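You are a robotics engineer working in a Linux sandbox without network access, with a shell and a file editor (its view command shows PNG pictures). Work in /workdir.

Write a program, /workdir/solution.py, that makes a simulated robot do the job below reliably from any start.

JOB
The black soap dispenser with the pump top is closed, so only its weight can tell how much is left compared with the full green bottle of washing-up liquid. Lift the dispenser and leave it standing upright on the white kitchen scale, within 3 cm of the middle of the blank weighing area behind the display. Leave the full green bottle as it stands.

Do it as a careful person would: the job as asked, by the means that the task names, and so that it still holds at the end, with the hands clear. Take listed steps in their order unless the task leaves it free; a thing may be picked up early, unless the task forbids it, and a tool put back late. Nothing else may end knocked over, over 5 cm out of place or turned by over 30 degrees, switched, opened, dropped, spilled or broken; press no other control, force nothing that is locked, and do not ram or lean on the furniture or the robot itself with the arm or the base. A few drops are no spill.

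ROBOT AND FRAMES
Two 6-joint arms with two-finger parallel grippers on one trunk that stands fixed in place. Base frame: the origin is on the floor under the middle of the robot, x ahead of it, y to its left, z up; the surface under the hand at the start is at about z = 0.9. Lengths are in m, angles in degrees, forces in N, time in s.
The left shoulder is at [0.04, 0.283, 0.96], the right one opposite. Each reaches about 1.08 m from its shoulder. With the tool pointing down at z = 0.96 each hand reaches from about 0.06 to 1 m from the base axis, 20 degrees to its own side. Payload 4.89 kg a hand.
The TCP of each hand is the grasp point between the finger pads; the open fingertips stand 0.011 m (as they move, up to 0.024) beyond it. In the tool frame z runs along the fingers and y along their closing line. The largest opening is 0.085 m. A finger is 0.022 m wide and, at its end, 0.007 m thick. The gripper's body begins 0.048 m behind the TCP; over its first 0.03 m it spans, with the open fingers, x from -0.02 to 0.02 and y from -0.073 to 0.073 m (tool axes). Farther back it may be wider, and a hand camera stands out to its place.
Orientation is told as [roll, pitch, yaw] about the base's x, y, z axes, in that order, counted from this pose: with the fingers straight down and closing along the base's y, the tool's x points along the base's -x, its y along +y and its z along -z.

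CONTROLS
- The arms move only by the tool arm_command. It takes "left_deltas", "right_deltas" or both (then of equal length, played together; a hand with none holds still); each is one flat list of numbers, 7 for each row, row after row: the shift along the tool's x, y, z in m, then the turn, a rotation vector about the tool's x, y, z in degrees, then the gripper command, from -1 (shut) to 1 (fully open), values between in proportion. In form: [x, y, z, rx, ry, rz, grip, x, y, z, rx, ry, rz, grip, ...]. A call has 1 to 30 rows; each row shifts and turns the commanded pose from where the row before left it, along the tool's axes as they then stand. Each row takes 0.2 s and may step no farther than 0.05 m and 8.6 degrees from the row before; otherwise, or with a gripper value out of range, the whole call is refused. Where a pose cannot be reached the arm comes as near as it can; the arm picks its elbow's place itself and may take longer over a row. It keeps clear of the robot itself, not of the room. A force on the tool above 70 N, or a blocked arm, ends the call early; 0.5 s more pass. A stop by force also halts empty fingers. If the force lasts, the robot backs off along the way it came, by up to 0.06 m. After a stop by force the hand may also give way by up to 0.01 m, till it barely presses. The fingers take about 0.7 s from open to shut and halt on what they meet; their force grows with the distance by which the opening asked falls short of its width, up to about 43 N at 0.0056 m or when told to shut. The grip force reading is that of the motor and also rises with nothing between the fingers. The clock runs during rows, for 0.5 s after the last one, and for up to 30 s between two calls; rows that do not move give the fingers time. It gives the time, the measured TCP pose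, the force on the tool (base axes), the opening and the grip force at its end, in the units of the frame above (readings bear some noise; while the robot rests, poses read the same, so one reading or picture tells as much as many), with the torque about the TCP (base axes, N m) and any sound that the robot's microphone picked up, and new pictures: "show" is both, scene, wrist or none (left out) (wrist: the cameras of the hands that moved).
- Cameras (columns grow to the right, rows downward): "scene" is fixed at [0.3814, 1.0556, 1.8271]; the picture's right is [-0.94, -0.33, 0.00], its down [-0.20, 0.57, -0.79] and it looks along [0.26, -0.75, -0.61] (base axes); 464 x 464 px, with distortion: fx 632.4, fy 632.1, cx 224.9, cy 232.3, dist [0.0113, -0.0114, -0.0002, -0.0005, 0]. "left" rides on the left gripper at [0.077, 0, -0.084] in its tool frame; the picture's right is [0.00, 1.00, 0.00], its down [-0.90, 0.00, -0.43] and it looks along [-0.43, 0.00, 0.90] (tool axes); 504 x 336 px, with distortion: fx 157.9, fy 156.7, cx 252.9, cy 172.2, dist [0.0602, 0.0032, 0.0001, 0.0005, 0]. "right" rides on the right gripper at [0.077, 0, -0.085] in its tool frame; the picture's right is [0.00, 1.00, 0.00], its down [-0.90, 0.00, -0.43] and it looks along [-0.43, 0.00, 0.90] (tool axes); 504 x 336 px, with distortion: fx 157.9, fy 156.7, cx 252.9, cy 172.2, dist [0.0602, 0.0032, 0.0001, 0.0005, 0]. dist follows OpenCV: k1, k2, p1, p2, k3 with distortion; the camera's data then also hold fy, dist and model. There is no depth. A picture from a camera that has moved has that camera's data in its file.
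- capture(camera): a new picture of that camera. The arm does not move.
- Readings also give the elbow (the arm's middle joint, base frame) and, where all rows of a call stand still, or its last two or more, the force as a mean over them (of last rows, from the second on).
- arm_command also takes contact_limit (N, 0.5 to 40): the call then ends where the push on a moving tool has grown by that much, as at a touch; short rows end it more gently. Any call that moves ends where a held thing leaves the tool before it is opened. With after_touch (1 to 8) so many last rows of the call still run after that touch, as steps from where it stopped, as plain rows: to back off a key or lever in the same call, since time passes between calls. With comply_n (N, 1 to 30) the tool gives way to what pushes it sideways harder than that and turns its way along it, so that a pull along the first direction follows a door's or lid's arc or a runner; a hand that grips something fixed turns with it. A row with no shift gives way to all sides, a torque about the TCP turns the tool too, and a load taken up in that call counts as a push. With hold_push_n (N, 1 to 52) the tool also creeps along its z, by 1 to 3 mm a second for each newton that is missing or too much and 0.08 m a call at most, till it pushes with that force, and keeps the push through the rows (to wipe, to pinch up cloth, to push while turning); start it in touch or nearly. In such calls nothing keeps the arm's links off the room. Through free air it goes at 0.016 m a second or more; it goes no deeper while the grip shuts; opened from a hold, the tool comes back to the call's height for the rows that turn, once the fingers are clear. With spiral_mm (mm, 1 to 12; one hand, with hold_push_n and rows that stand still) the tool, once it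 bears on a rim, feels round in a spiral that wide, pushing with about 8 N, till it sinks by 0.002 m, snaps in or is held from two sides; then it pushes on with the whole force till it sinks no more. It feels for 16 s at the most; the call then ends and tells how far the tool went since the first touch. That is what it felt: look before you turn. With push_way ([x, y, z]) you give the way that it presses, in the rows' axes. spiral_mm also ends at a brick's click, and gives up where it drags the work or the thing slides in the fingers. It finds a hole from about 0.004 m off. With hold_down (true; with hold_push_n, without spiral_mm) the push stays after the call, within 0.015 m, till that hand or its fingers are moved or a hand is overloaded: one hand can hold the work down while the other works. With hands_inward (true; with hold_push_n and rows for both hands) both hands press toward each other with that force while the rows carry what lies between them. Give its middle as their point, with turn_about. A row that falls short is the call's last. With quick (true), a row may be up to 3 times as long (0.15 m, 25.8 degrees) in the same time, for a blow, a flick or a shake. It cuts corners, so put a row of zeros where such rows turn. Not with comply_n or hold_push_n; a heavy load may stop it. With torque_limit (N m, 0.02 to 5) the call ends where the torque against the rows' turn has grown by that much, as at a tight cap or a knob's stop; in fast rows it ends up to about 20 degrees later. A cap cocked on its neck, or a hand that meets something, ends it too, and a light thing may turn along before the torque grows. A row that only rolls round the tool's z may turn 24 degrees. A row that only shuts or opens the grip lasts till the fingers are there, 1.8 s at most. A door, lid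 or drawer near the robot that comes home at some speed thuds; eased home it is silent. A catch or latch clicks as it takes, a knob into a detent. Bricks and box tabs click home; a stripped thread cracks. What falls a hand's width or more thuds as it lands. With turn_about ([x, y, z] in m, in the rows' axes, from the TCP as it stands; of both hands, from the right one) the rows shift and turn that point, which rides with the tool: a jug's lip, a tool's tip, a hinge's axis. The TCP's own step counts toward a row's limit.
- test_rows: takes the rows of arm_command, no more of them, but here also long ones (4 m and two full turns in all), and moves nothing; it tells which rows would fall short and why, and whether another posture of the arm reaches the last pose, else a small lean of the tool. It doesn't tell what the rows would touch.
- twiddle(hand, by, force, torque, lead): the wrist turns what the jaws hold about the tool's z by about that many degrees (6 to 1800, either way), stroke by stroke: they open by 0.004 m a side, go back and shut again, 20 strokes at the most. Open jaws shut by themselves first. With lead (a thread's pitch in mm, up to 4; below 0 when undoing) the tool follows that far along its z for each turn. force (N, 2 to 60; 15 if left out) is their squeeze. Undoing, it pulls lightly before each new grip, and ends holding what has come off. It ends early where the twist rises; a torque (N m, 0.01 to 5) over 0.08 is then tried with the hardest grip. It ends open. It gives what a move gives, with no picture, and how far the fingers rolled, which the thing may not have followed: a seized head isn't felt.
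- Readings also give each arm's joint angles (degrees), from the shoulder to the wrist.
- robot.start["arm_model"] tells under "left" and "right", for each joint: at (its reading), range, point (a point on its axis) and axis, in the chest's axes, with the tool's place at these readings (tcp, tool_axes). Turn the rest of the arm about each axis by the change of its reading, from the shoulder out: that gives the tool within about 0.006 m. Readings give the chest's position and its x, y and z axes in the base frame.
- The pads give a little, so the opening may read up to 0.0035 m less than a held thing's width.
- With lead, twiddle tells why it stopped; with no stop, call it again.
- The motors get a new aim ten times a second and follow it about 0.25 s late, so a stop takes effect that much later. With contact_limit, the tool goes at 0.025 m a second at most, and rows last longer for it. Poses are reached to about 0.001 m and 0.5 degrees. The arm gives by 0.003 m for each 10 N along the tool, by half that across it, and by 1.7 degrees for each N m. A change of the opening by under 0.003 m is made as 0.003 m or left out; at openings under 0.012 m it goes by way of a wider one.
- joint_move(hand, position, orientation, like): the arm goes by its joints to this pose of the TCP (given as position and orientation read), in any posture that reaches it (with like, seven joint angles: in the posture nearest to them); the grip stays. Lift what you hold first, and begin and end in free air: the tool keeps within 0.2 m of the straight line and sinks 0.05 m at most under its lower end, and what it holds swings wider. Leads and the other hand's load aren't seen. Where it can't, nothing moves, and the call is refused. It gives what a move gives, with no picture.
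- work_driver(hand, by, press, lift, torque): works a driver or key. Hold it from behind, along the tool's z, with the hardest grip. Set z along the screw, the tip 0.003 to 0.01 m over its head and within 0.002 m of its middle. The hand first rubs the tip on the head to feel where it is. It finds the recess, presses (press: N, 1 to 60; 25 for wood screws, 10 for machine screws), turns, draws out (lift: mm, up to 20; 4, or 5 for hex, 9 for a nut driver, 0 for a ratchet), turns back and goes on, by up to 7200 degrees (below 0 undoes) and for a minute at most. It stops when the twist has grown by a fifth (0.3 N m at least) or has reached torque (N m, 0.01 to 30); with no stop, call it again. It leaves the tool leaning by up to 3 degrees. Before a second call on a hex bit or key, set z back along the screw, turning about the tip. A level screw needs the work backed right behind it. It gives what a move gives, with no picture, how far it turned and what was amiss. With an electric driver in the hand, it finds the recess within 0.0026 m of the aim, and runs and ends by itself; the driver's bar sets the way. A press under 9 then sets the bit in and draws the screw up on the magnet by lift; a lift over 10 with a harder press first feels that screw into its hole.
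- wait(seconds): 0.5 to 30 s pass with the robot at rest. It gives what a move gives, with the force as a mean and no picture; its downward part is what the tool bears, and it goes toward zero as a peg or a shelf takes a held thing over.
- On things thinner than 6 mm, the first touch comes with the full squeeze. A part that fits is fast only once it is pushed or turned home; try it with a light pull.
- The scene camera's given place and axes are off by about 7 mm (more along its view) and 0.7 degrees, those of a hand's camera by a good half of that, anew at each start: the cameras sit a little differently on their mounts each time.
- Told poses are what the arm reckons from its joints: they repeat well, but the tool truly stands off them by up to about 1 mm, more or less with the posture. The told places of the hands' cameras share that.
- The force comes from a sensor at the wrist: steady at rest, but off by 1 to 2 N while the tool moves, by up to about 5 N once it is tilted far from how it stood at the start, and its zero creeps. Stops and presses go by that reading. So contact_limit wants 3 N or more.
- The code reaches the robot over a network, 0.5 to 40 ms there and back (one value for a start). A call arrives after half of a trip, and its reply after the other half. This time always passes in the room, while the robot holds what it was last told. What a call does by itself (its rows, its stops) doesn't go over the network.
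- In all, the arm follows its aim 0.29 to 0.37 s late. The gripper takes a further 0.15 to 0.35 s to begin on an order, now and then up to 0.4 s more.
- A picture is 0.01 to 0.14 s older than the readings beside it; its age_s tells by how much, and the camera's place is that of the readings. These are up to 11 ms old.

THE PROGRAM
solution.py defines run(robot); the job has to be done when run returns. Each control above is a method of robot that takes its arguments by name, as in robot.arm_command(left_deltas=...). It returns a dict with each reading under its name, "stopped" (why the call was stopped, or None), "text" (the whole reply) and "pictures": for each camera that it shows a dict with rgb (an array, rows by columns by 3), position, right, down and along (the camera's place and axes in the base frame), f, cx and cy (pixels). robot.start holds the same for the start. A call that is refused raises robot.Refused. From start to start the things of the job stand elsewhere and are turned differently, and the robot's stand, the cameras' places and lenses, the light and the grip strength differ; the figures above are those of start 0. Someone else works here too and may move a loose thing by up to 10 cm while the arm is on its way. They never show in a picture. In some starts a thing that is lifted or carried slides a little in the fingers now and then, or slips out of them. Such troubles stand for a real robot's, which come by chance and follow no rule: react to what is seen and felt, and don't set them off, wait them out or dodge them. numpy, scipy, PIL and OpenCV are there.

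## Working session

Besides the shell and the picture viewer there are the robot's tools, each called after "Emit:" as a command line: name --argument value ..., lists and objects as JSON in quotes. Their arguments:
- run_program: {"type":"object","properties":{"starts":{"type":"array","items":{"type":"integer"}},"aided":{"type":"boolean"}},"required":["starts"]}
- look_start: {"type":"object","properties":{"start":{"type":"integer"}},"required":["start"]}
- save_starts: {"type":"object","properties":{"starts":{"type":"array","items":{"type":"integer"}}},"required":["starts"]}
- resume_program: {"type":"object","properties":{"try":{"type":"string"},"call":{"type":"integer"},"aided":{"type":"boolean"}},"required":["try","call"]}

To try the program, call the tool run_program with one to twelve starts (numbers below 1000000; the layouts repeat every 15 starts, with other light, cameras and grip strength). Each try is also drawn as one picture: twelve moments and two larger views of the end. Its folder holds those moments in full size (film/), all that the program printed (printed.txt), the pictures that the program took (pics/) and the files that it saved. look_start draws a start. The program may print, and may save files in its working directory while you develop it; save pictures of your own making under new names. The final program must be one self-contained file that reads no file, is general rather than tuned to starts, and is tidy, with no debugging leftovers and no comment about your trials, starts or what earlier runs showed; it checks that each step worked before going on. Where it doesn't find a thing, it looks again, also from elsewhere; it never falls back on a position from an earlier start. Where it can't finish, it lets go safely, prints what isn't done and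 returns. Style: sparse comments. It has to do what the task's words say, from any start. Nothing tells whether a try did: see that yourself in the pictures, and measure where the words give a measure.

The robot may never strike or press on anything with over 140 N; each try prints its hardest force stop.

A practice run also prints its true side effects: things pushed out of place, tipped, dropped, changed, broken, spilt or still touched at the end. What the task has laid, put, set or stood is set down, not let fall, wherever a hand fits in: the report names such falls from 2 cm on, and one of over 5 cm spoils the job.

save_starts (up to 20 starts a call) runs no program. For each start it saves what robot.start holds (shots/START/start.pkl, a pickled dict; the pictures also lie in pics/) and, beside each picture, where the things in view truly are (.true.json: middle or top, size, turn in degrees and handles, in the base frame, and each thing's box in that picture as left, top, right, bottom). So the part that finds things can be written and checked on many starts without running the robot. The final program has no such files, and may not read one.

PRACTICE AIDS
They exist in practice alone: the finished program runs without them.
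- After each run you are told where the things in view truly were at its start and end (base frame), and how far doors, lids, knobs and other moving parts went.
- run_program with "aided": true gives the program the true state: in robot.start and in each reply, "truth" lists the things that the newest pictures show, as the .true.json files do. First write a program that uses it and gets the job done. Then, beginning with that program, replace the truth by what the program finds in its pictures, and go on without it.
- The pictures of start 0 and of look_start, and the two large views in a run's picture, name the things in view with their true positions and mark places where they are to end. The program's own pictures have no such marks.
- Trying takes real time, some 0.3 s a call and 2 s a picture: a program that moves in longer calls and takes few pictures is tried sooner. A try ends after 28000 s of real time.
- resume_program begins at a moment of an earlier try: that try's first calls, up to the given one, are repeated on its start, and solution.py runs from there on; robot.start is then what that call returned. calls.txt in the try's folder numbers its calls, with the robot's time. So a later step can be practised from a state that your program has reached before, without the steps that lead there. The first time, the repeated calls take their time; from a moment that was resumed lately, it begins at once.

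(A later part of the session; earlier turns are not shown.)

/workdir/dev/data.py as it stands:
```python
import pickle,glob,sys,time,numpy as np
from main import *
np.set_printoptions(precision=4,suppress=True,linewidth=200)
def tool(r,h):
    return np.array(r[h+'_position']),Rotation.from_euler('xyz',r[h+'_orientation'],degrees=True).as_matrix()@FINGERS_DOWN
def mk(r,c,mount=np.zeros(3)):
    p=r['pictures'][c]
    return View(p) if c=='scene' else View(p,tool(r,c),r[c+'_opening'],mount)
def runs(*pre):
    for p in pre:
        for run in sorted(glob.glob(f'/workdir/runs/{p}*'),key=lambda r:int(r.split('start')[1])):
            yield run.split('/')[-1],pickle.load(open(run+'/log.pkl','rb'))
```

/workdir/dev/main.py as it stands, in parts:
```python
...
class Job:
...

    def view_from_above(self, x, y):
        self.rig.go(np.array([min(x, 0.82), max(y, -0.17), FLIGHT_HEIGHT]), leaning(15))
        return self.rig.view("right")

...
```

Emit:
run_program --starts '[2,10,14,3,0,7]' --aided true

```text
start 2: the program ran to its end; ended at 732 s after 513 calls; force stops 11, the hardest at 80 N; side effects: soap dispenser tipped; picture: runs/012_start2/film.png
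truly, at the start (base frame, m): soap dispenser middle [0.683, -0.044, 0.961], turned -96.0 degrees; kitchen scale pan top [0.588, 0.217, 0.918], turned -90.0 degrees; washing-up liquid middle [0.559, 0.53, 1.012], turned 90.0 degrees; soap pump middle [0.672, -0.043, 1.054], slid to -0.0 (shut 0.0, open 0.018); kitchen scale tare button middle [0.484, 0.162, 0.919], slid to -0.0 (shut 0.0, open 0.002); kitchen scale middle [0.57, 0.217, 0.909], turned -90.0 degrees
truly, at the end (base frame, m): soap dispenser middle [0.732, 0.13, 0.936], turned 138.0 degrees; kitchen scale pan top [0.588, 0.217, 0.918], turned -90.0 degrees; washing-up liquid middle [0.559, 0.53, 1.012], turned 90.0 degrees; kitchen scale tare button middle [0.484, 0.162, 0.919], slid to -0.0 (shut 0.0, open 0.002); kitchen scale middle [0.57, 0.217, 0.909], turned -90.0 degrees; oil cruet middle [0.865, -0.157, 0.977], turned -90.0 degrees; water filter lever middle [0.851, -0.34, 1.183], turned to 0.0 degrees (shut 0.0, open 80.0)
truly, parts that move: soap pump slides from 0 (shut) to 18 (open) mm: -0 at the start, -0 to -0 on the way, -0 at the end; kitchen scale tare button slides from 0 (shut) to 2 (open) mm: -0 at the start, -0 to -0 on the way, -0 at the end; water filter lever turns from 0 (shut) to 80 (open) degrees: 0 at the start, 0 to 0 on the way, 0 at the end; tap lever turns from 0 (shut) to 28 (open) degrees: -0 at the start, -0 to -0 on the way, -0 at the end; tap temperature collar turns from 0 (shut) to 60 (open) degrees: 0 at the start, 0 to 0 on the way, 0 at the end
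Looking again: the right hand did not arrive: stopped in row 17 (right hand): the force on the tool passed its limit at 76 N (the readings are from after the stop); the commanded pose is now the measured one.
Looking again: the right hand did not arrive: stopped in row 17 (right hand): the force on the tool passed its limit at 73 N (the readings are from after the stop); the commanded pose is now the measured one.
Looking again: the right hand did not arrive: stopped in row 17 (right hand): the force on the tool passed its limit at 79 N (the readings are from after the stop); the commanded pose is now the measured one.
Looking again: the right hand did not arrive: stopped in row 17 (right hand): the force on the tool passed its limit at 73 N (the readings are from after the stop); the commanded pose is now the measured one.
Looking again: the right hand did not arrive: stopped in row 16 (right hand): the force on the tool passed its limit at 77 N (the readings are from after the stop); the commanded pose is now the measured one.
Looking again: the right hand did not arrive: stopped in row 16 (right hand): the force on the tool passed its limit at 74 N (the readings are from after the stop); the commanded pose is now the measured one.
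Looking again: the right hand did not arrive: stopped in row 17 (right hand): the force on the tool passed its limit at 76 N (the readings are from after the stop); the commanded pose is now the measured one.
Looking again: the right hand did not arrive: stopped in row 16 (right hand): the force on the tool passed its limit at 76 N (the readings are from after the stop); the commanded pose is now the measured one.
Looking again: the right hand did not arrive: stopped in row 18 (right hand): the force on the tool passed its limit at 73 N (the readings are from after the stop); the commanded pose is now the measured one.
Looking again: the right hand did not arrive: stopped in row 13 (right hand): the force on the tool passed its limit at 80 N (the readings are from after the stop); the commanded pose is now the measured one.
Looking again: the right hand did not arrive: out of reach.
Looking again: the right hand did not arrive: stopped in row 17 (right hand): the force on the tool passed its limit at 78 N (the readings are from after the stop); the commanded pose is now the measured one.
Not done: the dispenser is not known to stand on the scale; no attempt left it there.

start 10: the program ran to its end; ended at 368 s after 304 calls; force stops 0; side effects: none; picture: runs/012_start10/film.png
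truly, at the start (base frame, m): soap dispenser middle [0.818, -0.071, 0.961], turned 101.0 degrees; kitchen scale pan top [0.654, 0.17, 0.918], turned -90.0 degrees; washing-up liquid middle [0.592, 0.532, 1.012], turned 147.0 degrees; kitchen scale tare button middle [0.55, 0.115, 0.919], slid to -0.0 (shut 0.0, open 0.002); kitchen scale middle [0.636, 0.17, 0.909], turned -90.0 degrees; soap pump middle [0.829, -0.069, 1.054], slid to -0.0 (shut 0.0, open 0.018)
truly, at the end (base frame, m): soap dispenser middle [0.659, 0.17, 0.979], turned -149.0 degrees; kitchen scale pan top [0.654, 0.17, 0.918], turned -90.0 degrees; washing-up liquid middle [0.592, 0.532, 1.012], turned 147.0 degrees; soap pump middle [0.654, 0.18, 1.072], slid to -0.0 (shut 0.0, open 0.018); kitchen scale tare button middle [0.55, 0.115, 0.919], slid to -0.0 (shut 0.0, open 0.002); kitchen scale middle [0.636, 0.17, 0.909], turned -90.0 degrees
truly, parts that move: kitchen scale tare button slides from 0 (shut) to 2 (open) mm: -0 at the start, -0 to -0 on the way, -0 at the end; soap pump slides from 0 (shut) to 18 (open) mm: -0 at the start, -0 to 4.4 on the way, -0 at the end; water filter lever turns from 0 (shut) to 80 (open) degrees: 0 at the start, 0 to 0 on the way, 0 at the end; wide top drawer slides from 0 (shut) to 400 (open) mm: 0 at the start, 0 to 0 on the way, 0 at the end; tap temperature collar turns from 0 (shut) to 60 (open) degrees: 0 at the start, 0 to 0 on the way, 0 at the end
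Looking again: the right hand did not arrive: stopped in row 4 (right hand): the force on the tool changed by as much as was asked; the commanded pose now lies on the row's line, as far along as the tool got.
Looking again: the fingers missed the lying dispenser.
Looking again: the dispenser has slid in the fingers.
The dispenser stands on the middle of the scale's weighing area.

start 14: the program ran to its end; ended at 269 s after 194 calls; force stops 0; side effects: soap dispenser tipped; picture: runs/012_start14/film.png
truly, at the start (base frame, m): soap dispenser middle [0.748, -0.129, 0.961], turned -169.0 degrees; kitchen scale pan top [0.638, 0.087, 0.918], turned -90.0 degrees; washing-up liquid middle [0.646, 0.453, 1.012], turned 97.0 degrees; kitchen scale middle [0.62, 0.087, 0.909], turned -90.0 degrees; kitchen scale tare button middle [0.534, 0.032, 0.919], slid to -0.0 (shut 0.0, open 0.002); soap pump middle [0.746, -0.118, 1.054], slid to -0.0 (shut 0.0, open 0.018)
truly, at the end (base frame, m): soap dispenser middle [0.836, -0.158, 0.936], turned 51.0 degrees; kitchen scale pan top [0.638, 0.087, 0.918], turned -90.0 degrees; washing-up liquid middle [0.646, 0.453, 1.012], turned 97.0 degrees; kitchen scale tare button middle [0.534, 0.032, 0.919], slid to -0.0 (shut 0.0, open 0.002); kitchen scale middle [0.62, 0.087, 0.909], turned -90.0 degrees
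truly, parts that move: kitchen scale tare button slides from 0 (shut) to 2 (open) mm: -0 at the start, -0 to -0 on the way, -0 at the end; soap pump slides from 0 (shut) to 18 (open) mm: -0 at the start, -0 to -0 on the way, -0 at the end; water filter lever turns from 0 (shut) to 80 (open) degrees: 0 at the start, 0 to 0 on the way, 0 at the end; tap temperature collar turns from 0 (shut) to 60 (open) degrees: 0 at the start, 0 to 0 on the way, 0 at the end; tap lever turns from 0 (shut) to 28 (open) degrees: -0 at the start, -0 to -0 on the way, -0 at the end
Looking again: the right hand did not arrive: stopped in row 1 (right hand): the force on the tool changed by as much as was asked; the commanded pose now lies on the row's line, as far along as the tool got.
Looking again: the lying dispenser is not where it was.
Looking again: the right hand did not arrive: stopped in row 1 (right hand): the force on the tool changed by as much as was asked; the commanded pose now lies on the row's line, as far along as the tool got.
Looking again: the right hand did not arrive: out of reach.
Looking again: the right hand did not arrive: out of reach.
Looking again: the right hand did not arrive: out of reach.
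Looking again: the right hand did not arrive: out of reach.
Looking again: the right hand did not arrive: out of reach.
Looking again: the right hand did not arrive: out of reach.
Looking again: the right hand did not arrive: out of reach.
Looking again: the right hand did not arrive: out of reach.
Looking again: the right hand did not arrive: out of reach.
Not done: the dispenser is not known to stand on the scale; no attempt left it there.

start 3: the program ran to its end; ended at 172 s after 134 calls; force stops 0; side effects: none; picture: runs/012_start3/film.png
truly, at the start (base frame, m): soap dispenser middle [0.822, -0.108, 0.961], turned -68.0 degrees; kitchen scale pan top [0.608, 0.12, 0.918], turned -90.0 degrees; washing-up liquid middle [0.612, 0.387, 1.012], turned -82.0 degrees; kitchen scale middle [0.59, 0.12, 0.909], turned -90.0 degrees; kitchen scale tare button middle [0.504, 0.065, 0.919], slid to -0.0 (shut 0.0, open 0.002); soap pump middle [0.812, -0.112, 1.054], slid to -0.0 (shut 0.0, open 0.018)
truly, at the end (base frame, m): soap dispenser middle [0.613, 0.124, 0.979], turned 171.0 degrees; kitchen scale pan top [0.608, 0.12, 0.918], turned -90.0 degrees; washing-up liquid middle [0.612, 0.387, 1.012], turned -82.0 degrees; soap pump middle [0.614, 0.135, 1.072], slid to -0.0 (shut 0.0, open 0.018); kitchen scale tare button middle [0.504, 0.065, 0.919], slid to -0.0 (shut 0.0, open 0.002); kitchen scale middle [0.59, 0.12, 0.909], turned -90.0 degrees
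truly, parts that move: kitchen scale tare button slides from 0 (shut) to 2 (open) mm: -0 at the start, -0 to -0 on the way, -0 at the end; soap pump slides from 0 (shut) to 18 (open) mm: -0 at the start, -0 to -0 on the way, -0 at the end; water filter lever turns from 0 (shut) to 80 (open) degrees: 0 at the start, 0 to 0 on the way, 0 at the end; wide top drawer slides from 0 (shut) to 400 (open) mm: 0 at the start, 0 to 0 on the way, 0 at the end
The dispenser stands on the middle of the scale's weighing area.

start 0: the program ran to its end; ended at 96 s after 98 calls; force stops 0; side effects: none; picture: runs/012_start0/film.png
truly, at the start (base frame, m): soap dispenser middle [0.948, -0.128, 0.961], turned -154.0 degrees; kitchen scale pan top [0.638, 0.107, 0.918], turned -90.0 degrees; washing-up liquid middle [0.597, 0.414, 1.012], turned -67.0 degrees; kitchen scale middle [0.62, 0.107, 0.909], turned -90.0 degrees; kitchen scale tare button middle [0.534, 0.052, 0.919], slid to -0.0 (shut 0.0, open 0.002); soap pump middle [0.943, -0.118, 1.054], slid to -0.0 (shut 0.0, open 0.018); water filter lever middle [0.901, -0.44, 1.183], turned to 0.0 degrees (shut 0.0, open 80.0); oil cruet middle [0.915, -0.267, 0.977], turned -90.0 degrees
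truly, at the end (base frame, m): soap dispenser middle [0.637, 0.109, 0.979], turned -132.0 degrees; kitchen scale pan top [0.638, 0.107, 0.918], turned -90.0 degrees; washing-up liquid middle [0.597, 0.414, 1.012], turned -67.0 degrees; soap pump middle [0.629, 0.116, 1.072], slid to -0.0 (shut 0.0, open 0.018); kitchen scale tare button middle [0.534, 0.052, 0.919], slid to -0.0 (shut 0.0, open 0.002); kitchen scale middle [0.62, 0.107, 0.909], turned -90.0 degrees; serving spoon middle [0.724, 0.582, 1.066], turned -119.0 degrees
truly, parts that move: kitchen scale tare button slides from 0 (shut) to 2 (open) mm: -0 at the start, -0 to -0 on the way, -0 at the end; soap pump slides from 0 (shut) to 18 (open) mm: -0 at the start, -0 to -0 on the way, -0 at the end; water filter lever turns from 0 (shut) to 80 (open) degrees: 0 at the start, 0 to 0 on the way, 0 at the end; wide top drawer slides from 0 (shut) to 400 (open) mm: 0 at the start, 0 to 0 on the way, 0 at the end
The dispenser stands on the middle of the scale's weighing area.

start 7: the program ran to its end; ended at 579 s after 443 calls; force stops 0; side effects: soap dispenser tipped; picture: runs/012_start7/film.png
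truly, at the start (base frame, m): soap dispenser middle [0.75, -0.03, 0.961], turned 16.0 degrees; kitchen scale pan top [0.688, 0.22, 0.918], turned -90.0 degrees; washing-up liquid middle [0.644, 0.386, 1.012], turned -91.0 degrees; kitchen scale tare button middle [0.584, 0.165, 0.919], slid to -0.0 (shut 0.0, open 0.002); kitchen scale middle [0.67, 0.22, 0.909], turned -90.0 degrees; soap pump middle [0.753, -0.041, 1.054], slid to -0.0 (shut 0.0, open 0.018)
truly, at the end (base frame, m): soap dispenser middle [0.647, -0.053, 0.936], turned -23.0 degrees; kitchen scale pan top [0.688, 0.22, 0.918], turned -90.0 degrees; washing-up liquid middle [0.644, 0.386, 1.012], turned -91.0 degrees; soap pump middle [0.6, -0.134, 0.942], slid to -0.0 (shut 0.0, open 0.018); kitchen scale tare button middle [0.584, 0.165, 0.919], slid to -0.0 (shut 0.0, open 0.002); oil cruet middle [0.965, -0.154, 0.977], turned -90.0 degrees; water filter lever middle [0.951, -0.34, 1.183], turned to 0.0 degrees (shut 0.0, open 80.0); kitchen scale middle [0.67, 0.22, 0.909], turned -90.0 degrees
truly, parts that move: kitchen scale tare button slides from 0 (shut) to 2 (open) mm: -0 at the start, -0 to -0 on the way, -0 at the end; soap pump slides from 0 (shut) to 18 (open) mm: -0 at the start, -0 to -0 on the way, -0 at the end; water filter lever turns from 0 (shut) to 80 (open) degrees: 0 at the start, 0 to 0 on the way, 0 at the end; tap lever turns from 0 (shut) to 28 (open) degrees: -0 at the start, -0 to -0 on the way, -0 at the end; tap temperature collar turns from 0 (shut) to 60 (open) degrees: 0 at the start, 0 to 0 on the way, 0 at the end
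Looking again: the right hand did not arrive: out of reach.
Looking again: there is no free way in reach.
Looking again: there is no free way in reach.
Looking again: the right hand did not arrive: stopped in row 1 (right hand): the force on the tool changed by as much as was asked; the commanded pose now lies on the row's line, as far along as the tool got.
Looking again: the right hand did not arrive: out of reach.
Looking again: there is no free way in reach.
Looking again: the right hand did not arrive: stopped in row 1 (right hand): the force on the tool changed by as much as was asked; the commanded pose now lies on the row's line, as far along as the tool got.
Looking again: there is no free way in reach.
Looking again: the right hand did not arrive: out of reach.
Looking again: the right hand did not arrive: out of reach.
Looking again: the right hand did not arrive: out of reach.
Looking again: the right hand did not arrive: out of reach.
Not done: the dispenser is not known to stand on the scale; no attempt left it there.
```

```bash
cd /workdir; cp dev/main_v1.py solution.py; sh() { awk '/stand_up/{f=1} f' runs/012_start$1/say.txt | sed 's/(right hand)//; s/; the commanded.*//; s/array//g; s/  */ /g' | grep -v '^view_from' | cut -c1-190 | sed -n "$2"; }; echo == 2; grep "KNOCK\|PRELUDE" runs/012_start2/say.txt; sh 2 1,24p; echo == 14; grep "KNOCK\|PRELUDE" runs/012_start14/say.txt; sh 14 8,75p
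```

```text
== 2
KNOCK 202
KNOCK 3
PRELUDE done (array([0.732, 0.13 , 0.936]), 83)
stand_up
 arm_c 57.7 [0.4804, -0.1201, 1.1199] F [1.3, -2.9, -1.5] op 0.0852 [35, -1, 0, 105, -11, -123, 13] 
 joint 62.6 [0.4803, -0.12, 1.1703] F [-0.9, -0.1, -0.3] op 0.0852 [20, 1, 0, 85, 86, 90, 20] 
scan
 arm_c 64.0 [0.5999, -0.1404, 1.12] F [-0.1, -1.0, -0.3] op 0.0852 [16, 7, 0, 91, 112, 94, 16] 
 arm_c 65.9 [0.7992, -0.1408, 1.1206] F [-0.2, -0.6, -0.3] op 0.0852 [12, 33, 0, 55, 103, 93, 12] 
 arm_c 68.0 [0.8008, 0.0602, 1.1196] F [0.5, -0.5, -0.1] op 0.0852 [26, 57, 0, 13, 83, 96, 25] 
 arm_c 69.9 [0.6004, 0.06, 1.1188] F [0.5, -1.0, -0.5] op 0.0852 [34, 24, 0, 68, 105, 98, 33] 
 arm_c 81.7 [0.8207, -0.1696, 1.1217] F [0.3, 0.0, -0.4] op 0.0852 [9, 35, 0, 52, 102, 92, 9] 
LOOK (([ 0.9538, -0.2106, 0.937 , 81.6667, 83. ]), 'err [ 221. -347. 0.] true [0.732 0.13 0.936] tilt 83') [0.57, 0.4] 
LOOK (([ 0.9542, -0.2102, 0.937 , 81.6667, 83. ]), 'err [ 221. -347. 0.] true [0.732 0.13 0.936] tilt 83') [0.55, 0.41] 
shift_lying
PLANL [ 0.9542 -0.2102 0.937 81.6667 83. ] ((0.068, -1, -48, -30), 0.085, False) cruet [ 0.8612 -0.1579 0.9 ] [0.865, -0.157, 0.977]
 arm_c 84.2 [0.8205, -0.1693, 1.1211] F [0.3, -1.2, -0.4] op 0.0852 [9, 34, 0, 53, 102, 92, 9] 
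 arm_c 88.0 [0.8037, -0.2652, 1.0615] F [-20.2, -2.4, -1.0] op 0.0852 [-6, 24, 0, 102, 178, 68, -84] stopped in row 17 : the force on the tool passed its limit at 76 N (the readings are from
 arm_c 89.5 [0.8029, -0.2627, 1.0623] F [-4.2, 2.6, -1.1] op 0.0848 [-6, 24, 0, 103, 179, 66, -82] 
 arm_c 91.3 [0.7591, -0.2841, 1.0949] F [2.3, -3.2, -2.2] op 0.0852 [-9, 15, 0, 108, 175, 63, -83] 
 arm_c 92.3 [0.7269, -0.2959, 1.1399] F [2.2, -3.6, -2.9] op 0.0852 [-11, 8, 0, 110, 168, 62, -85] 
 arm_c 93.1 [0.7266, -0.2957, 1.1403] F [2.2, -3.5, -2.7] op 0.0852 [-11, 8, 0, 110, 168, 62, -85] 
TROUBLE shift_lying the right hand did not arrive: stopped in row 17 : the force on the tool passed its limit at 76 N (the readings are from after the stop)
 arm_c 97.1 [0.479, -0.1207, 1.1695] F [0.5, -0.7, 0.3] op 0.0852 [21, 1, 0, 85, 86, 90, 20] 
 joint 102.1 [0.4799, -0.1201, 1.1202] F [1.5, -3.2, -1.9] op 0.0852 [35, -1, 0, 105, -11, -123, 14] 
let_go
search
== 14
KNOCK 295
PRELUDE done (array([ 0.836, -0.158,  0.936]), 83)
 arm_c 60.3 [0.5998, 0.0602, 1.12] F [0.0, 0.7, -0.2] op 0.0848 [34, 24, 0, 68, 105, 98, 33] 
 arm_c 72.2 [0.8025, -0.1621, 1.1201] F [-0.7, 0.2, -0.6] op 0.0848 [10, 32, 0, 56, 103, 93, 10] 
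LOOK (([ 0.8397, -0.1659, 0.937 , 311.3333, 83. ]), 'err [-1. -3. 0.] true [ 0.836 -0.158 0.936] tilt 83') [0.6, 0.31, 0.23] 
LOOK (([ 0.839 , -0.1646, 0.937 , 311. , 83. ]), 'err [-2. -1. 0.] true [ 0.836 -0.158 0.936] tilt 83') [0.64, 0.3, 0.23] 
shift_lying
 test right hand would fall short: row 1 (row 1: joint 3 at its end (1 is at the shoulder); short by 0.01 m and 5.0 
PLANL [ 0.839 -0.1646 0.937 311. 83. ] ((0.068, -1, 24, 30), 0.085, True) cruet [ 0.9128 -0.2893 0.9 ] [0.915, -0.287, 0.977]
 arm_c 75.1 [0.8022, -0.1618, 1.1201] F [-0.3, 0.9, -0.4] op 0.0848 [10, 32, 0, 56, 103, 93, 10] 
 arm_c 77.8 [0.8374, -0.2667, 1.1078] F [-3.8, 10.3, 2.2] op 0.0848 [-8, 40, 0, 45, 81, 59, 32] 
 arm_c 78.9 [0.8382, -0.2677, 1.1062] F [0.0, -0.1, -0.2] op 0.0848 [-8, 40, 0, 46, 82, 60, 33] stopped in row 1 : the force on the tool changed by as much as was asked
 arm_c 79.8 [0.8381, -0.2676, 1.1065] F [-0.8, -0.2, -0.3] op 0.0848 [-8, 40, 0, 46, 82, 59, 32] 
 arm_c 80.7 [0.8381, -0.2676, 1.1065] F [-0.7, -0.2, -0.2] op 0.0848 [-8, 40, 0, 46, 82, 59, 32] 
TROUBLE shift_lying the right hand did not arrive: stopped in row 1 : the force on the tool changed by as much as was asked
 arm_c 84.2 [0.4807, -0.1211, 1.1719] F [0.3, -1.0, 0.3] op 0.0848 [20, 1, 0, 85, 86, 90, 20] 
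 joint 89.2 [0.4802, -0.1205, 1.1202] F [1.0, 2.0, 0.7] op 0.0848 [35, -1, 0, 105, -11, -123, 14] 
let_go
search
 arm_c 90.1 [0.4796, -0.1197, 1.1195] F [0.4, 1.8, 1.0] op 0.0848 [35, -1, 0, 105, -10, -123, 14] 
 arm_c 93.1 [0.6401, -0.0392, 1.1197] F [1.3, 2.1, 0.9] op 0.0848 [36, 27, 0, 70, -20, -132, 19] 
 arm_c 95.9 [0.6196, -0.18, 1.1189] F [0.8, 2.4, 1.0] op 0.0848 [8, 2, 0, 102, -7, -83, -2] 
 arm_c 99.2 [0.4605, 0.0005, 1.1208] F [1.4, 1.1, 1.9] op 0.0848 [55, 34, 0, 65, -56, -158, 64] 
stand_up
 arm_c 102.2 [0.4799, -0.1201, 1.1195] F [1.6, 1.9, 1.0] op 0.0848 [35, -2, 0, 105, -10, -123, 13] 
 joint 107.2 [0.4799, -0.1202, 1.1699] F [-0.5, -0.7, -0.5] op 0.0848 [20, 1, 0, 85, 86, 90, 20] 
scan
 arm_c 108.7 [0.5996, -0.1399, 1.1198] F [0.1, 0.5, 0.2] op 0.0848 [16, 7, 0, 91, 112, 94, 16] 
 arm_c 110.7 [0.8002, -0.1401, 1.1209] F [-0.7, 0.8, -0.4] op 0.0848 [12, 33, 0, 55, 103, 93, 12] 
 arm_c 112.7 [0.8001, 0.0598, 1.1203] F [-0.6, 1.0, -0.2] op 0.0848 [26, 56, 0, 14, 84, 97, 25] 
 arm_c 114.6 [0.5997, 0.0586, 1.1203] F [-0.6, 0.3, 0.4] op 0.0848 [34, 24, 0, 68, 105, 98, 32] 
 arm_c 126.4 [0.8199, -0.1696, 1.1202] F [0.2, 0.6, -0.3] op 0.0848 [9, 35, 0, 53, 102, 92, 9] 
LOOK (([ 0.9881, -0.2344, 0.937 , 251.3333, 83. ]), 'err [154. -70. 0.] true [ 0.836 -0.158 0.936] tilt 83') [0.51, 0.37, 0.36, 0.31] 
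LOOK (([ 0.9846, -0.2188, 0.937 , 241.3333, 83. ]), 'err [152. -55. 0.] true [ 0.836 -0.158 0.936] tilt 83') [0.45, 0.38, 0.38, 0.36] 
LOOK (([ 0.9841, -0.2206, 0.937 , 241.3333, 83. ]), 'err [151. -56. 0.] true [ 0.836 -0.158 0.936] tilt 83') [0.45, 0.4, 0.36, 0.31] 
shift_lying
PLANL [ 0.9841 -0.2206 0.937 241.3333 83. ] ((0.068, -1, 36, 5), 0.085, False) cruet [ 0.9126 -0.2896 0.9 ] [0.915, -0.287, 0.977]
 arm_c 130.4 [0.8203, -0.1698, 1.1196] F [-0.3, 0.4, -0.8] op 0.0848 [9, 35, 0, 53, 102, 92, 9] 
 arm_c 134.9 [0.8825, -0.1619, 1.0991] F [-0.2, 0.6, 0.6] op 0.0848 [15, 41, 0, 53, 122, 114, 124] 
 arm_c 140.0 [0.9384, -0.1948, 1.0107] F [0.1, 1.6, 1.1] op 0.0848 [12, 50, 0, 51, 129, 113, 121] 
LOOK None [0.3] (([ 0.836, -0.158, 0.936]), 83)
 arm_c 141.1 [0.9383, -0.1946, 1.0108] F [-0.1, 1.7, 1.2] op 0.0848 [12, 50, 0, 51, 129, 113, 121] 
 arm_c 143.2 [0.9074, -0.1771, 1.0588] F [0.1, 0.7, 0.6] op 0.0848 [14, 45, 0, 53, 126, 114, 122] 
 arm_c 144.5 [0.8877, -0.1653, 1.1394] F [0.2, 0.7, 0.7] op 0.0848 [15, 42, 0, 46, 116, 114, 123] 
 arm_c 145.4 [0.8874, -0.1653, 1.1403] F [0.2, 0.6, 0.5] op 0.0848 [15, 42, 0, 46, 116, 114, 124] 
TROUBLE shift_lying the lying dispenser is not where it was
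 arm_c 150.1 [0.4805, -0.1196, 1.1704] F [0.1, 0.0, -0.7] op 0.0848 [20, 1, 0, 85, 86, 90, 21] 
 joint 155.1 [0.4797, -0.1203, 1.1206] F [1.0, 2.2, 1.2] op 0.0848 [35, -1, 0, 105, -11, -123, 14] 
let_go
search
 arm_c 156.1 [0.4807, -0.1197, 1.1195] F [1.6, 2.3, 1.2] op 0.0848 [35, -1, 0, 105, -11, -123, 14] 
 arm_c 159.1 [0.6396, -0.0393, 1.1201] F [0.9, 1.5, 0.8] op 0.0848 [36, 27, 0, 70, -21, -132, 20] 
 arm_c 161.9 [0.6198, -0.1806, 1.1206] F [2.0, 1.5, 0.9] op 0.0848 [8, 2, 0, 101, -7, -83, -3] 
 arm_c 165.6 [0.4606, 0.0009, 1.1204] F [1.1, 1.5, 1.2] op 0.0848 [55, 35, 0, 65, -56, -158, 64] 
stand_up
 arm_c 168.6 [0.4801, -0.12, 1.1194] F [1.1, 2.6, 1.6] op 0.0848 [35, -1, 0, 105, -10, -123, 13] 
 joint 173.6 [0.4799, -0.1197, 1.17] F [0.1, 0.2, -0.2] op 0.0848 [20, 1, 0, 85, 86, 90, 20] 
scan
 arm_c 175.1 [0.5996, -0.141, 1.1195] F [-0.1, 0.2, -0.3] op 0.0848 [16, 7, 0, 91, 112, 94, 16] 
 arm_c 177.1 [0.8002, -0.1408, 1.1209] F [-0.3, 0.3, -0.1] op 0.0848 [12, 33, 0, 55, 103, 93, 12] 
 arm_c 179.1 [0.7999, 0.0606, 1.12] F [-0.3, 0.4, -0.5] op 0.0848 [26, 56, 0, 14, 84, 97, 25] 
 arm_c 180.8 [0.5998, 0.0594, 1.1209] F [0.1, 0.1, 0.3] op 0.0848 [34, 24, 0, 68, 105, 98, 33] 
 arm_c 192.2 [0.8024, -0.1622, 1.1202] F [0.0, 1.1, -0.2] op 0.0848 [10, 32, 0, 57, 104, 92, 10] 
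LOOK (([ 0.8384, -0.164 , 0.937 , 310.6667, 83. ]), 'err [-2. -1. 0.] true [ 0.836 -0.158 0.936] tilt 83') [0.65, 0.28, 0.24] 
LOOK (([ 0.8385, -0.1638, 0.937 , 311. , 83. ]), 'err [-2. -1. 0.] true [ 0.836 -0.158 0.936] tilt 83') [0.65, 0.25, 0.2] 
shift_lying
 test right hand would fall short: row 1 (row 1: joint 3 at its end (1 is at the shoulder); short by 0.011 m and 6.0
PLANL [ 0.8385 -0.1638 0.937 311. 83. ] ((0.068, -1, 24, 30), 0.085, True) cruet [ 0.9139 -0.2887 0.9 ] [0.915, -0.287, 0.977]
 arm_c 195.2 [0.8022, -0.1619, 1.1202] F [-0.2, 0.9, 0.0] op 0.0848 [10, 32, 0, 57, 104, 92, 10] 
 arm_c 197.9 [0.8376, -0.2664, 1.1087] F [-3.0, 9.4, 2.7] op 0.0848 [-8, 40, 0, 44, 80, 59, 32] 
```

```bash
cd /workdir; sh() { awk '/stand_up/{f=1} f' runs/012_start$1/say.txt | sed 's/(right hand)//; s/; the commanded.*//; s/array//g; s/  */ /g' | awk '/^shift_lying/{g=1} /^let_go/{g=0} g||/^LOOK \(/' | cut -c1-170 | sed -n "$2"; }; echo == 7; grep "KNOCK\|PRELUDE" runs/012_start7/say.txt; sh 7 1,42p; echo == 10; grep "KNOCK\|PRELUDE" runs/012_start10/say.txt; sh 10 1,40p; for s in 3 0; do grep "KNOCK\|PRELUDE\|SHIFT\|PLANL" runs/012_start$s/say.txt; done
```

```text
== 7
KNOCK 186
PRELUDE done (array([ 0.678, -0.069,  0.936]), 83)
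LOOK (([ 1.0335, -0.078 , 0.937 , 246.6667, 83. ]), 'err [358. -3. 0.] true [ 0.678 -0.069 0.936] tilt 83') [0.43, 0.31, 0.28] 
LOOK (([ 1.0332, -0.0777, 0.937 , 247. , 83. ]), 'err [358. -2. 0.] true [ 0.678 -0.069 0.936] tilt 83') [0.43, 0.36, 0.29] 
shift_lying
 test right hand would fall short: row 2, 3, 4, 5 (row 2: joint 3 at its end (1 is at the shoulder); short by 0.061 
 test right hand would fall short: row 5 (row 5: joint 3 at its end (1 is at the shoulder); short by 0.01 m and 0.0 
 test right hand would fall short: row 5 (row 5: joint 3 at its end (1 is at the shoulder); short by 0.01 m and 0.0 
 test right hand would fall short: row 2, 3, 4, 5 (row 2: joint 3 at its end (1 is at the shoulder); short by 0.061 
 test right hand would fall short: row 1, 2, 3, 4, 5 (row 1: joint 3 at its end (1 is at the shoulder); short by 0.0
 test right hand would fall short: row 1, 2, 3, 4, 5 (row 1: joint 3 at its end (1 is at the shoulder); short by 0.0
 test right hand would fall short: row 3, 4, 5 (row 3: joint 3 at its end (1 is at the shoulder); short by 0.02 m an
 test right hand would fall short: row 3, 4, 5 (row 3: joint 3 at its end (1 is at the shoulder); short by 0.02 m an
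PLANL [ 1.0332 -0.0777 0.937 247. 83. ] None cruet [ 0.9631 -0.155 0.9 ] [0.965, -0.154, 0.977]
TROUBLE plan_lying there is no free way in reach
 arm_c 134.9 [0.4807, -0.12, 1.1708] F [1.1, -0.1, 0.3] op 0.0853 [20, 1, 0, 85, 86, 90, 20] 
 joint 139.9 [0.4795, -0.1204, 1.1202] F [1.6, 0.7, 0.9] op 0.0853 [35, -2, 0, 105, -11, -123, 14] 
LOOK (([ 1.0491, -0.1188, 0.937 , 236.6667, 83. ]), 'err [375. -44. 0.] true [ 0.678 -0.069 0.936] tilt 83') [0.45, 0.43] 
LOOK (([ 1.0513, -0.119 , 0.937 , 237. , 83. ]), 'err [377. -44. 0.] true [ 0.678 -0.069 0.936] tilt 83') [0.44, 0.43, 0.37] 
shift_lying
 test right hand would fall short: row 3, 4, 5 (row 3: joint 3 at its end (1 is at the shoulder); short by 0.039 m a
PLANL [ 1.0513 -0.119 0.937 237. 83. ] None cruet [ 0.9642 -0.1561 0.9 ] [0.965, -0.154, 0.977]
TROUBLE plan_lying there is no free way in reach
 arm_c 180.8 [0.4802, -0.119, 1.1711] F [0.5, -0.1, 0.0] op 0.0853 [20, 1, 0, 85, 86, 90, 21] 
 joint 185.8 [0.4797, -0.1201, 1.1199] F [1.0, 1.3, 1.9] op 0.0853 [35, -1, 0, 105, -11, -123, 14] 
LOOK (([ 1.0379, -0.2366, 0.937 , 102. , 83. ]), 'err [ 361. -174. 0.] true [ 0.678 -0.069 0.936] tilt 83') [0.49, 0.42, 0.34] 
LOOK (([ 1.0392, -0.2386, 0.937 , 101.3333, 83. ]), 'err [ 363. -176. 0.] true [ 0.678 -0.069 0.936] tilt 83') [0.48, 0.47, 0.41] 
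shift_lying
PLANL [ 1.0392 -0.2386 0.937 101.3333 83. ] ((0.068, -1, -36, 5), 0.085, False) cruet [ 0.9645 -0.1559 0.9 ] [0.965, -0.154, 0.977]
 arm_c 225.3 [0.8201, -0.169, 1.1195] F [0.5, 0.4, 0.8] op 0.0853 [9, 35, 0, 53, 102, 92, 9] 
 arm_c 229.3 [0.9255, -0.2636, 1.0991] F [0.7, 0.4, 0.4] op 0.0853 [-1, 37, 0, 62, 134, 82, -96] 
 arm_c 231.1 [0.9382, -0.2609, 1.0804] F [0.2, 0.4, 0.0] op 0.0853 [0, 40, 0, 61, 136, 83, -95] stopped in row 1 : the force on the tool changed by as much as was asked
 arm_c 232.0 [0.9381, -0.2611, 1.0805] F [-0.4, 0.4, 0.1] op 0.0853 [0, 40, 0, 61, 135, 82, -96] 
 arm_c 233.8 [0.9036, -0.2683, 1.1292] F [1.3, 0.3, 0.1] op 0.0853 [-1, 33, 0, 64, 132, 82, -96] 
 arm_c 234.7 [0.8811, -0.2743, 1.14] F [0.8, 0.4, 0.2] op 0.0853 [-2, 29, 0, 68, 133, 82, -96] 
 arm_c 235.5 [0.881, -0.274, 1.1405] F [0.5, 0.3, 0.3] op 0.0853 [-2, 29, 0, 68, 133, 82, -96] 
TROUBLE shift_lying the right hand did not arrive: stopped in row 1 : the force on the tool changed by as much as was asked
 arm_c 239.7 [0.4793, -0.1205, 1.1702] F [0.0, 0.9, 0.0] op 0.0853 [20, 1, 0, 85, 86, 90, 20] 
 joint 244.7 [0.4798, -0.1204, 1.1198] F [1.0, 1.9, 2.1] op 0.0853 [35, -1, 0, 105, -11, -123, 13] 
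LOOK (([ 1.0513, -0.1153, 0.937 , 238. , 83. ]), 'err [377. -40. 0.] true [ 0.678 -0.069 0.936] tilt 83') [0.45, 0.44] 
LOOK (([ 1.0568, -0.09 , 0.937 , 247.3333, 83. ]), 'err [381. -15. 0.] true [ 0.678 -0.069 0.936] tilt 83') [0.42, 0.39] 
LOOK (([ 1.0566, -0.0902, 0.937 , 247.3333, 83. ]), 'err [381. -15. 0.] true [ 0.678 -0.069 0.936] tilt 83') [0.42, 0.41] 
LOOK (([ 1.0528, -0.1159, 0.937 , 238. , 83. ]), 'err [379. -41. 0.] true [ 0.678 -0.069 0.936] tilt 83') [0.44, 0.41] 
LOOK (([ 1.0518, -0.1151, 0.937 , 238.6667, 83. ]), 'err [377. -40. 0.] true [ 0.678 -0.069 0.936] tilt 83') [0.47, 0.41] 
== 10
KNOCK 154
KNOCK 40
PRELUDE done (array([0.659, 0.041, 0.936]), 83)
LOOK (([ 0.7104, 0.0453, 0.937 , 76.6667, 83. ]), 'err [50. -3. 0.] true [0.659 0.041 0.936] tilt 83') [0.45, 0.39, 0.31] 
LOOK (([ 0.6783, 0.048 , 0.937 , 100.3333, 83. ]), 'err [21. 0. 0.] true [0.659 0.041 0.936] tilt 83') [0.43, 0.43, 0.43] 
LOOK (([ 0.7094, 0.0415, 0.937 , 71.6667, 83. ]), 'err [48. -6. 0.] true [0.659 0.041 0.936] tilt 83') [0.45, 0.41, 0.37] 
LOOK (([ 0.7143, 0.0399, 0.937 , 73.3333, 83. ]), 'err [53. -8. 0.] true [0.659 0.041 0.936] tilt 83') [0.43, 0.35] 
LOOK (([ 0.719 , 0.0554, 0.937 , 70.6667, 83. ]), 'err [58. 8. 0.] true [0.659 0.041 0.936] tilt 83') [0.43, 0.4, 0.39] 
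LOOK (([ 0.7226, 0.0385, 0.937 , 128. , 83. ]), 'err [68. -8. 0.] true [0.659 0.041 0.936] tilt 83') [0.42, 0.41, 0.4] 
LOOK (([ 0.7138, 0.0417, 0.937 , 74.3333, 83. ]), 'err [53. -6. 0.] true [0.659 0.041 0.936] tilt 83') [0.47, 0.41] 
LOOK (([ 0.7141, 0.0413, 0.937 , 74. , 83. ]), 'err [53. -6. 0.] true [0.659 0.041 0.936] tilt 83') [0.47, 0.37, 0.36] 
shift_lying
 test right hand would fall short: row 1, 2, 3 (row 1: joint 3 at its end (1 is at the shoulder); short by 0.051 m a
 test right hand would fall short: row 1, 2 (row 1: joint 3 at its end (1 is at the shoulder); short by 0.04 m and 3
 test right hand would fall short: row 1, 2, 3, 4, 5 (row 1: joint 3 at its end (1 is at the shoulder); short by 0.0
 test right hand would fall short: row 1, 2, 3, 4, 5 (row 1: joint 3 at its end (1 is at the shoulder); short by 0.0
 test right hand would fall short: row 1, 2 (row 1: joint 3 at its end (1 is at the shoulder); short by 0.03 m and 2
PLANL [ 0.7141 0.0413 0.937 74. 83. ] ((0.068, -1, -36, 30), 0.085, True) cruet None [0.931, -0.204, 0.977]
 arm_c 99.6 [0.6789, 0.0467, 1.1193] F [-0.6, -0.2, 0.9] op 0.0848 [29, 32, 0, 56, 101, 97, 28] 
 arm_c 102.9 [0.6394, 0.1492, 1.0884] F [-0.8, -0.7, -1.1] op 0.0848 [46, 61, 0, 11, 62, 130, -12] 
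 arm_c 108.0 [0.6802, 0.0887, 1.0046] F [-0.8, 0.3, -1.1] op 0.0848 [41, 51, 0, 44, 90, 131, -19] 
LOOK (([ 0.7131, 0.0526, 0.937 , 77.3333, 83. ]), 'err [53. 5. 0.] true [0.659 0.041 0.936] tilt 83') [0.39] 
 arm_c 110.1 [0.6894, 0.0812, 0.9867] F [-1.1, -0.2, 0.4] op 0.0857 [40, 50, 0, 49, 97, 131, -23] stopped in row 4 : the force on the tool changed by as much as was asked
 arm_c 111.0 [0.69, 0.081, 0.9852] F [-0.9, 0.4, -0.7] op 0.0848 [40, 50, 0, 49, 96, 131, -23] 
 arm_c 112.8 [0.6654, 0.1122, 1.0308] F [-1.2, -0.6, -0.9] op 0.0848 [43, 51, 0, 40, 86, 131, -19] 
 arm_c 114.5 [0.6499, 0.1317, 1.1391] F [-1.2, 0.1, -1.5] op 0.0848 [45, 62, 0, 1, 58, 130, -17] 
 arm_c 115.5 [0.6498, 0.1316, 1.1388] F [-1.0, 0.1, -1.2] op 0.0848 [45, 62, 0, 1, 58, 130, -17] 
TROUBLE shift_lying the right hand did not arrive: stopped in row 4 : the force on the tool changed by as much as was asked
 arm_c 118.8 [0.4803, -0.118, 1.1723] F [0.7, -0.1, 0.5] op 0.0848 [21, 1, 0, 84, 86, 90, 21] 
 joint 123.8 [0.48, -0.1202, 1.1201] F [-3.3, -1.2, 2.3] op 0.0848 [35, -2, 0, 105, -10, -122, 14] 
LOOK (([ 1.0103, -0.1375, 0.937 , 241. , 83. ]), 'err [ 347. -167. 1.] true [0.667 0.036 0.935] tilt 83') [0.44, 0.43, 0.35, 0.22] 
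LOOK (([ 1.0141, -0.1386, 0.937 , 256.6667, 83. ]), 'err [ 349. -168. 1.] true [0.667 0.036 0.935] tilt 83') [0.45, 0.31, 0.29, 0.29] 
shift_lying
PLANL [ 1.0141 -0.1386 0.937 256.6667 83. ] ((0.068, -1, 48, 5), 0.085, False) cruet [ 0.9328 -0.2022 0.9 ] [0.931, -0.204, 0.977]
 arm_c 163.1 [0.8197, -0.1159, 1.12] F [-0.8, 0.2, 0.5] op 0.0848 [13, 38, 0, 47, 99, 93, 13] 
 arm_c 167.1 [0.87, -0.1048, 1.0722] F [-2.5, -0.2, 1.2] op 0.0848 [19, 40, 0, 69, 152, 113, 108] 
 arm_c 172.2 [0.9488, -0.1247, 0.9961] F [-1.9, 0.0, 0.8] op 0.0848 [16, 52, 0, 57, 153, 111, 105] 
LOOK (([ 0.9947, -0.1346, 0.937 , 241.6667, 83. ]), 'err [ 331. -164. 1.] true [0.667 0.036 0.935] tilt 83') [0.33] 
 arm_c 174.6 [0.9685, -0.1199, 0.9639] F [-1.9, -0.3, 0.3] op 0.0848 [18, 61, 0, 43, 142, 122, 120] 
 arm_c 176.7 [0.9929, -0.1332, 0.9411] F [-3.6, 1.2, 5.0] op 0.0857 [16, 66, 0, 38, 142, 121, 118] 
 arm_c 178.6 [0.9938, -0.1339, 0.9387] F [-2.0, -0.3, 0.1] op 0.0 [16, 66, 0, 38, 142, 121, 118] 
 arm_c 180.5 [0.9938, -0.1343, 0.9399] F [-2.6, -0.6, 2.7] op 0.0861 [16, 66, 0, 37, 142, 121, 118] 
 arm_c 182.5 [0.9543, -0.1134, 0.9788] F [-1.7, -0.2, -0.3] op 0.0853 [19, 59, 0, 46, 142, 122, 120] 
KNOCK 151
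PRELUDE done (array([ 0.751, -0.088,  0.936]), 83)
PLANL [  0.745   -0.0867   0.937  160.3333  83.    ] ((0.068, -1, 0, 30), 0.085, True) cruet [ 0.8748 -0.2487  0.9   ] [0.885, -0.254, 0.977]
SHIFT (array([ 0.6941, -0.1153,  0.986 ]), True)
KNOCK 58
KNOCK 97
KNOCK 94
PRELUDE done (array([ 0.977, -0.044,  0.961]), 0)
```

```bash
cd /workdir/dev; python3 - <<'E'
from data import *
import os
for run in sorted(glob.glob('/workdir/runs/00*')):
    if not os.path.exists(run+'/log.pkl'): continue
    log=pickle.load(open(run+'/log.pkl','rb'))
    try:
        tr=[(tag,T['soap dispenser']['centre'],T['soap dispenser']['tilt'],r['right_position'],r['time_s']) for tag,r,T in log if 'soap dispenser' in T]
    except Exception as e:
        print(run,'fmt',type(log[0]),len(log[0])); continue
    if any(t[2]>30 for t in tr):
        print(run); last=None
        for t in tr:
            if t[1]!=last: print('  ',t)
            last=t[1]
E
ls /workdir/runs | tr '\n' ' '
```

```text
/workdir/runs/002_start0 fmt <class 'tuple'> 3
/workdir/runs/003_start3
   ('start', [0.822, -0.108, 0.961], 0, [0.4424, -0.1735, 1.2178], 0.0)
   ('near', [0.864, -0.136, 0.937], 81, [0.7728, -0.1011, 0.968], 11.1)
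   ('near', [0.915, -0.139, 0.936], 83, [0.8137, -0.1284, 0.9685], 12.2)
   ('near', [0.955, -0.158, 0.936], 83, [0.866, -0.1329, 0.968], 13.3)
   ('at', [0.981, -0.18, 0.935], 83, [0.9134, -0.1388, 0.9681], 15.0)
   ('shut', [0.982, -0.229, 0.936], 83, [0.9136, -0.1393, 0.9679], 16.9)
   ('lift', [0.985, -0.228, 0.936], 83, [0.9153, -0.1385, 1.0078], 18.6)
/workdir/runs/004_start3 fmt <class 'tuple'> 3
/workdir/runs/005_start18
   ('start', [0.822, -0.108, 0.961], 0, [0.5166, -0.2172, 1.2013], 0.0)
   ('lift', [0.826, -0.108, 0.975], 2, [0.8226, -0.1081, 1.008], 17.2)
   ('carry', [0.771, -0.05, 0.974], 2, [0.7681, -0.0505, 1.0078], 19.1)
   ('carry', [0.718, 0.006, 0.975], 2, [0.715, 0.0052, 1.0079], 21.0)
   ('carry', [0.677, 0.065, 0.976], 26, [0.6637, 0.0622, 1.0101], 22.8)
   ('carry', [0.62, 0.125, 0.973], 27, [0.6063, 0.1204, 1.0075], 24.7)
   ('down', [0.619, 0.125, 0.971], 26, [0.6053, 0.1207, 1.0056], 25.9)
   ('open', [0.613, 0.119, 0.966], 25, [0.6053, 0.1208, 1.0057], 27.1)
   ('back', [0.509, 0.076, 0.964], 38, [0.4948, 0.0754, 1.0156], 28.6)
/workdir/runs/006_start18 fmt <class 'tuple'> 3
002_start0 003_start1 003_start2 003_start3 003_start4 003_start5 003_start6 003_start7 003_start8 004_start3 005_start10 005_start11 005_start12 005_start13 005_start14 005_start15 005_start17 005_start18 005_start23 005_start27 005_start33 005_start9 006_start18 007_start0 007_start1 007_start5 007_start8 008_start0 008_start18 008_start2 008_start3 009_start100 009_start101 009_start102 009_start103 009_start104 009_start105 009_start106 009_start107 009_start108 009_start109 009_start110 009_start111 010_start200 010_start201 010_start202 011_start10 011_start14 011_start2 011_start3 012_start0 012_start10 012_start14 012_start2 012_start3 012_start7 
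```

```bash
cd /workdir; head -c 1500 runs/003_start3/printed.txt; echo; head -20 runs/003_start3/calls.txt | cut -c1-150; echo; head -c 2500 runs/004_start3/printed.txt; grep -n "def run" -A45 runs/004_start3/solution.py | cut -c1-170 | head -60
```

```text
1 1.9 s arm_command
2 6.9 s joint_move
3 6.9 s capture
4 6.9 s capture
5 6.9 s capture
6 8.6 s arm_command
7 9.9 s arm_command
8 11.1 s arm_command
9 12.2 s arm_command
10 13.3 s arm_command
11 15.0 s arm_command
12 16.9 s arm_command
13 18.6 s arm_command
14 18.6 s capture
15 18.6 s capture
16 18.6 s capture
17 20.7 s arm_command
18 22.8 s arm_command
19 24.9 s arm_command
20 26.9 s arm_command

45:def run(robot):
46-    b=Bot(robot)
47-    try:
48-        az=-8
49-        u=np.array([np.cos(np.radians(az)),np.sin(np.radians(az)),0])
50-        G=np.array([0.822,-0.108,0.968])
51-        for back,up in [(0.095,0.015),(0.08,0.01),(0.065,0.005),(0.05,0)]:
52-            b.move('right',G-back*u+[0,0,up],side(az,4),tag='step',show='wrist')
53-            t=b.truth['soap dispenser']
54-            if np.linalg.norm(np.array(t['centre'])-[0.822,-0.108,0.961])>0.001:
55-                for k in range(11):
56-                    r=b.note(robot.capture(camera='right'),'cap'); t=b.truth['soap dispenser']
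57-                    print(r['taken'],t['centre'],t['tilt'],t['yaw'],file=b.out)
58-                    time.sleep(0.1)
59-                break
60-        b.note(robot.wait(seconds=3)); r=b.note(robot.capture(camera='right'),'cap'); print(b.truth['soap dispenser'],b.truth['soap pump'],file=b.out,flush=True)
61-    finally: b.save()
```

```bash
cd /workdir; ls runs/004_start3 runs/003_start3; cat runs/004_start3/*.txt | cut -c1-170 | tail -32; python3 - <<'E'
import pickle
for tag,r,T in pickle.load(open('/workdir/runs/003_start3/log.pkl','rb'))[:9]:
    d=T['soap dispenser']; print(tag,r['time_s'],r['right_position'],r['right_wrist_force'],d['centre'],d['tilt'],T['soap pump']['centre'])
E
```

```text
runs/003_start3:
calls.txt
film
film.png
log.pkl
pics
printed.txt
say.txt
solution.py

runs/004_start3:
calls.txt
film
film.png
log.pkl
pics
printed.txt
say.txt
solution.py
3 6.9 s capture
4 6.9 s capture
5 6.9 s capture
6 8.6 s arm_command
7 9.9 s arm_command
8 10.8 s arm_command
9 10.8 s capture
10 10.9 s capture
11 11.1 s capture
12 11.2 s capture
13 11.3 s capture
14 11.4 s capture
15 11.6 s capture
16 11.7 s capture
17 11.8 s capture
18 11.9 s capture
19 12.0 s capture
20 15.7 s wait
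21 15.7 s capture
step right 10.8 [0.7281, -0.0951, 0.9829] [0.0, 86.0, 172.1] F [-2.8, 1.0, -1.8] T [-0.04, -0.31, -0.06] op 0.0851 0.0 [25.9, 32.2, 0.0, 92.0, 29.4, -123.7, 2.7] None [] 
 [0.864, -0.144, 0.962] 2 -70.0
 [0.874, -0.153, 0.965] 12 -70.0
 [0.879, -0.156, 0.967] 20 -73.0
 [0.88, -0.154, 0.958] 52 -88.0
 [0.861, -0.132, 0.943] 89 -137.0
 [0.86, -0.124, 0.939] 96 -165.0
 [0.873, -0.126, 0.936] 86 -38.0
 [0.879, -0.124, 0.936] 83 5.0
 [0.884, -0.12, 0.936] 83 19.0
 [0.887, -0.118, 0.936] 83 23.0
 [0.89, -0.116, 0.936] 83 25.0
{'name': 'soap dispenser', 'centre': [0.892, -0.114, 0.936], 'size': [0.074, 0.074, 0.122], 'yaw': 26.0, 'tilt': 83, 'foot_top_z': [0.876, 0.995]} {'name': 'soap pump', '
start 0.0 [0.4424, -0.1735, 1.2178] [0.0, 0.0, 0.0] [0.822, -0.108, 0.961] 0 [0.812, -0.112, 1.054]
left 1.9 [0.4423, -0.1734, 1.2179] [0.1, -0.2, -0.2] [0.822, -0.108, 0.961] 0 [0.812, -0.112, 1.054]
flip 6.9 [0.4995, -0.1201, 1.1398] [-1.7, 0.2, -2.0] [0.822, -0.108, 0.961] 0 [0.812, -0.112, 1.054]
survey 6.9 [0.4995, -0.1201, 1.1398] [-1.7, 0.2, -2.0] [0.822, -0.108, 0.961] 0 [0.812, -0.112, 1.054]
far 8.6 [0.6237, -0.0803, 1.0274] [-2.9, -0.3, -1.8] [0.822, -0.108, 0.961] 0 [0.812, -0.112, 1.054]
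mid 9.9 [0.7136, -0.0931, 0.989] [-3.2, 0.5, -2.6] [0.822, -0.108, 0.961] 0 [0.812, -0.112, 1.054]
near 11.1 [0.7728, -0.1011, 0.968] [-2.9, -0.1, -2.8] [0.864, -0.136, 0.937] 81 [0.796, -0.072, 0.947]
near 12.2 [0.8137, -0.1284, 0.9685] [-4.4, 1.8, -1.2] [0.915, -0.139, 0.936] 83 [0.846, -0.078, 0.951]
near 13.3 [0.866, -0.1329, 0.968] [-4.7, 1.7, -1.5] [0.955, -0.158, 0.936] 83 [0.897, -0.087, 0.954]
```

```bash
cd /workdir/dev; cat > t13.py <<'E'
from data import *
ims=[]
for name,log in runs('012_start2','012_start7','012_start10','012_start14'):
    L=[(r,T) for tag,r,T in log if tag=='view_from_above'][:4]
    for r,T in L:
        p=np.array(r['right_position'])
        im=(255*(r['pictures']['right']['rgb']/255.)**0.7).astype(np.uint8)[:250].copy(); cv2.putText(im,name[4:]+str(p.round(2)),(5,240),0,0.5,(255,255,0),1); ims.append(im)
cv2.imwrite('v.png',np.vstack([np.hstack(ims[i:i+4]) for i in range(0,len(ims),4)])[:,:,::-1])
E
python3 t13.py
```

```text
(no output)
```

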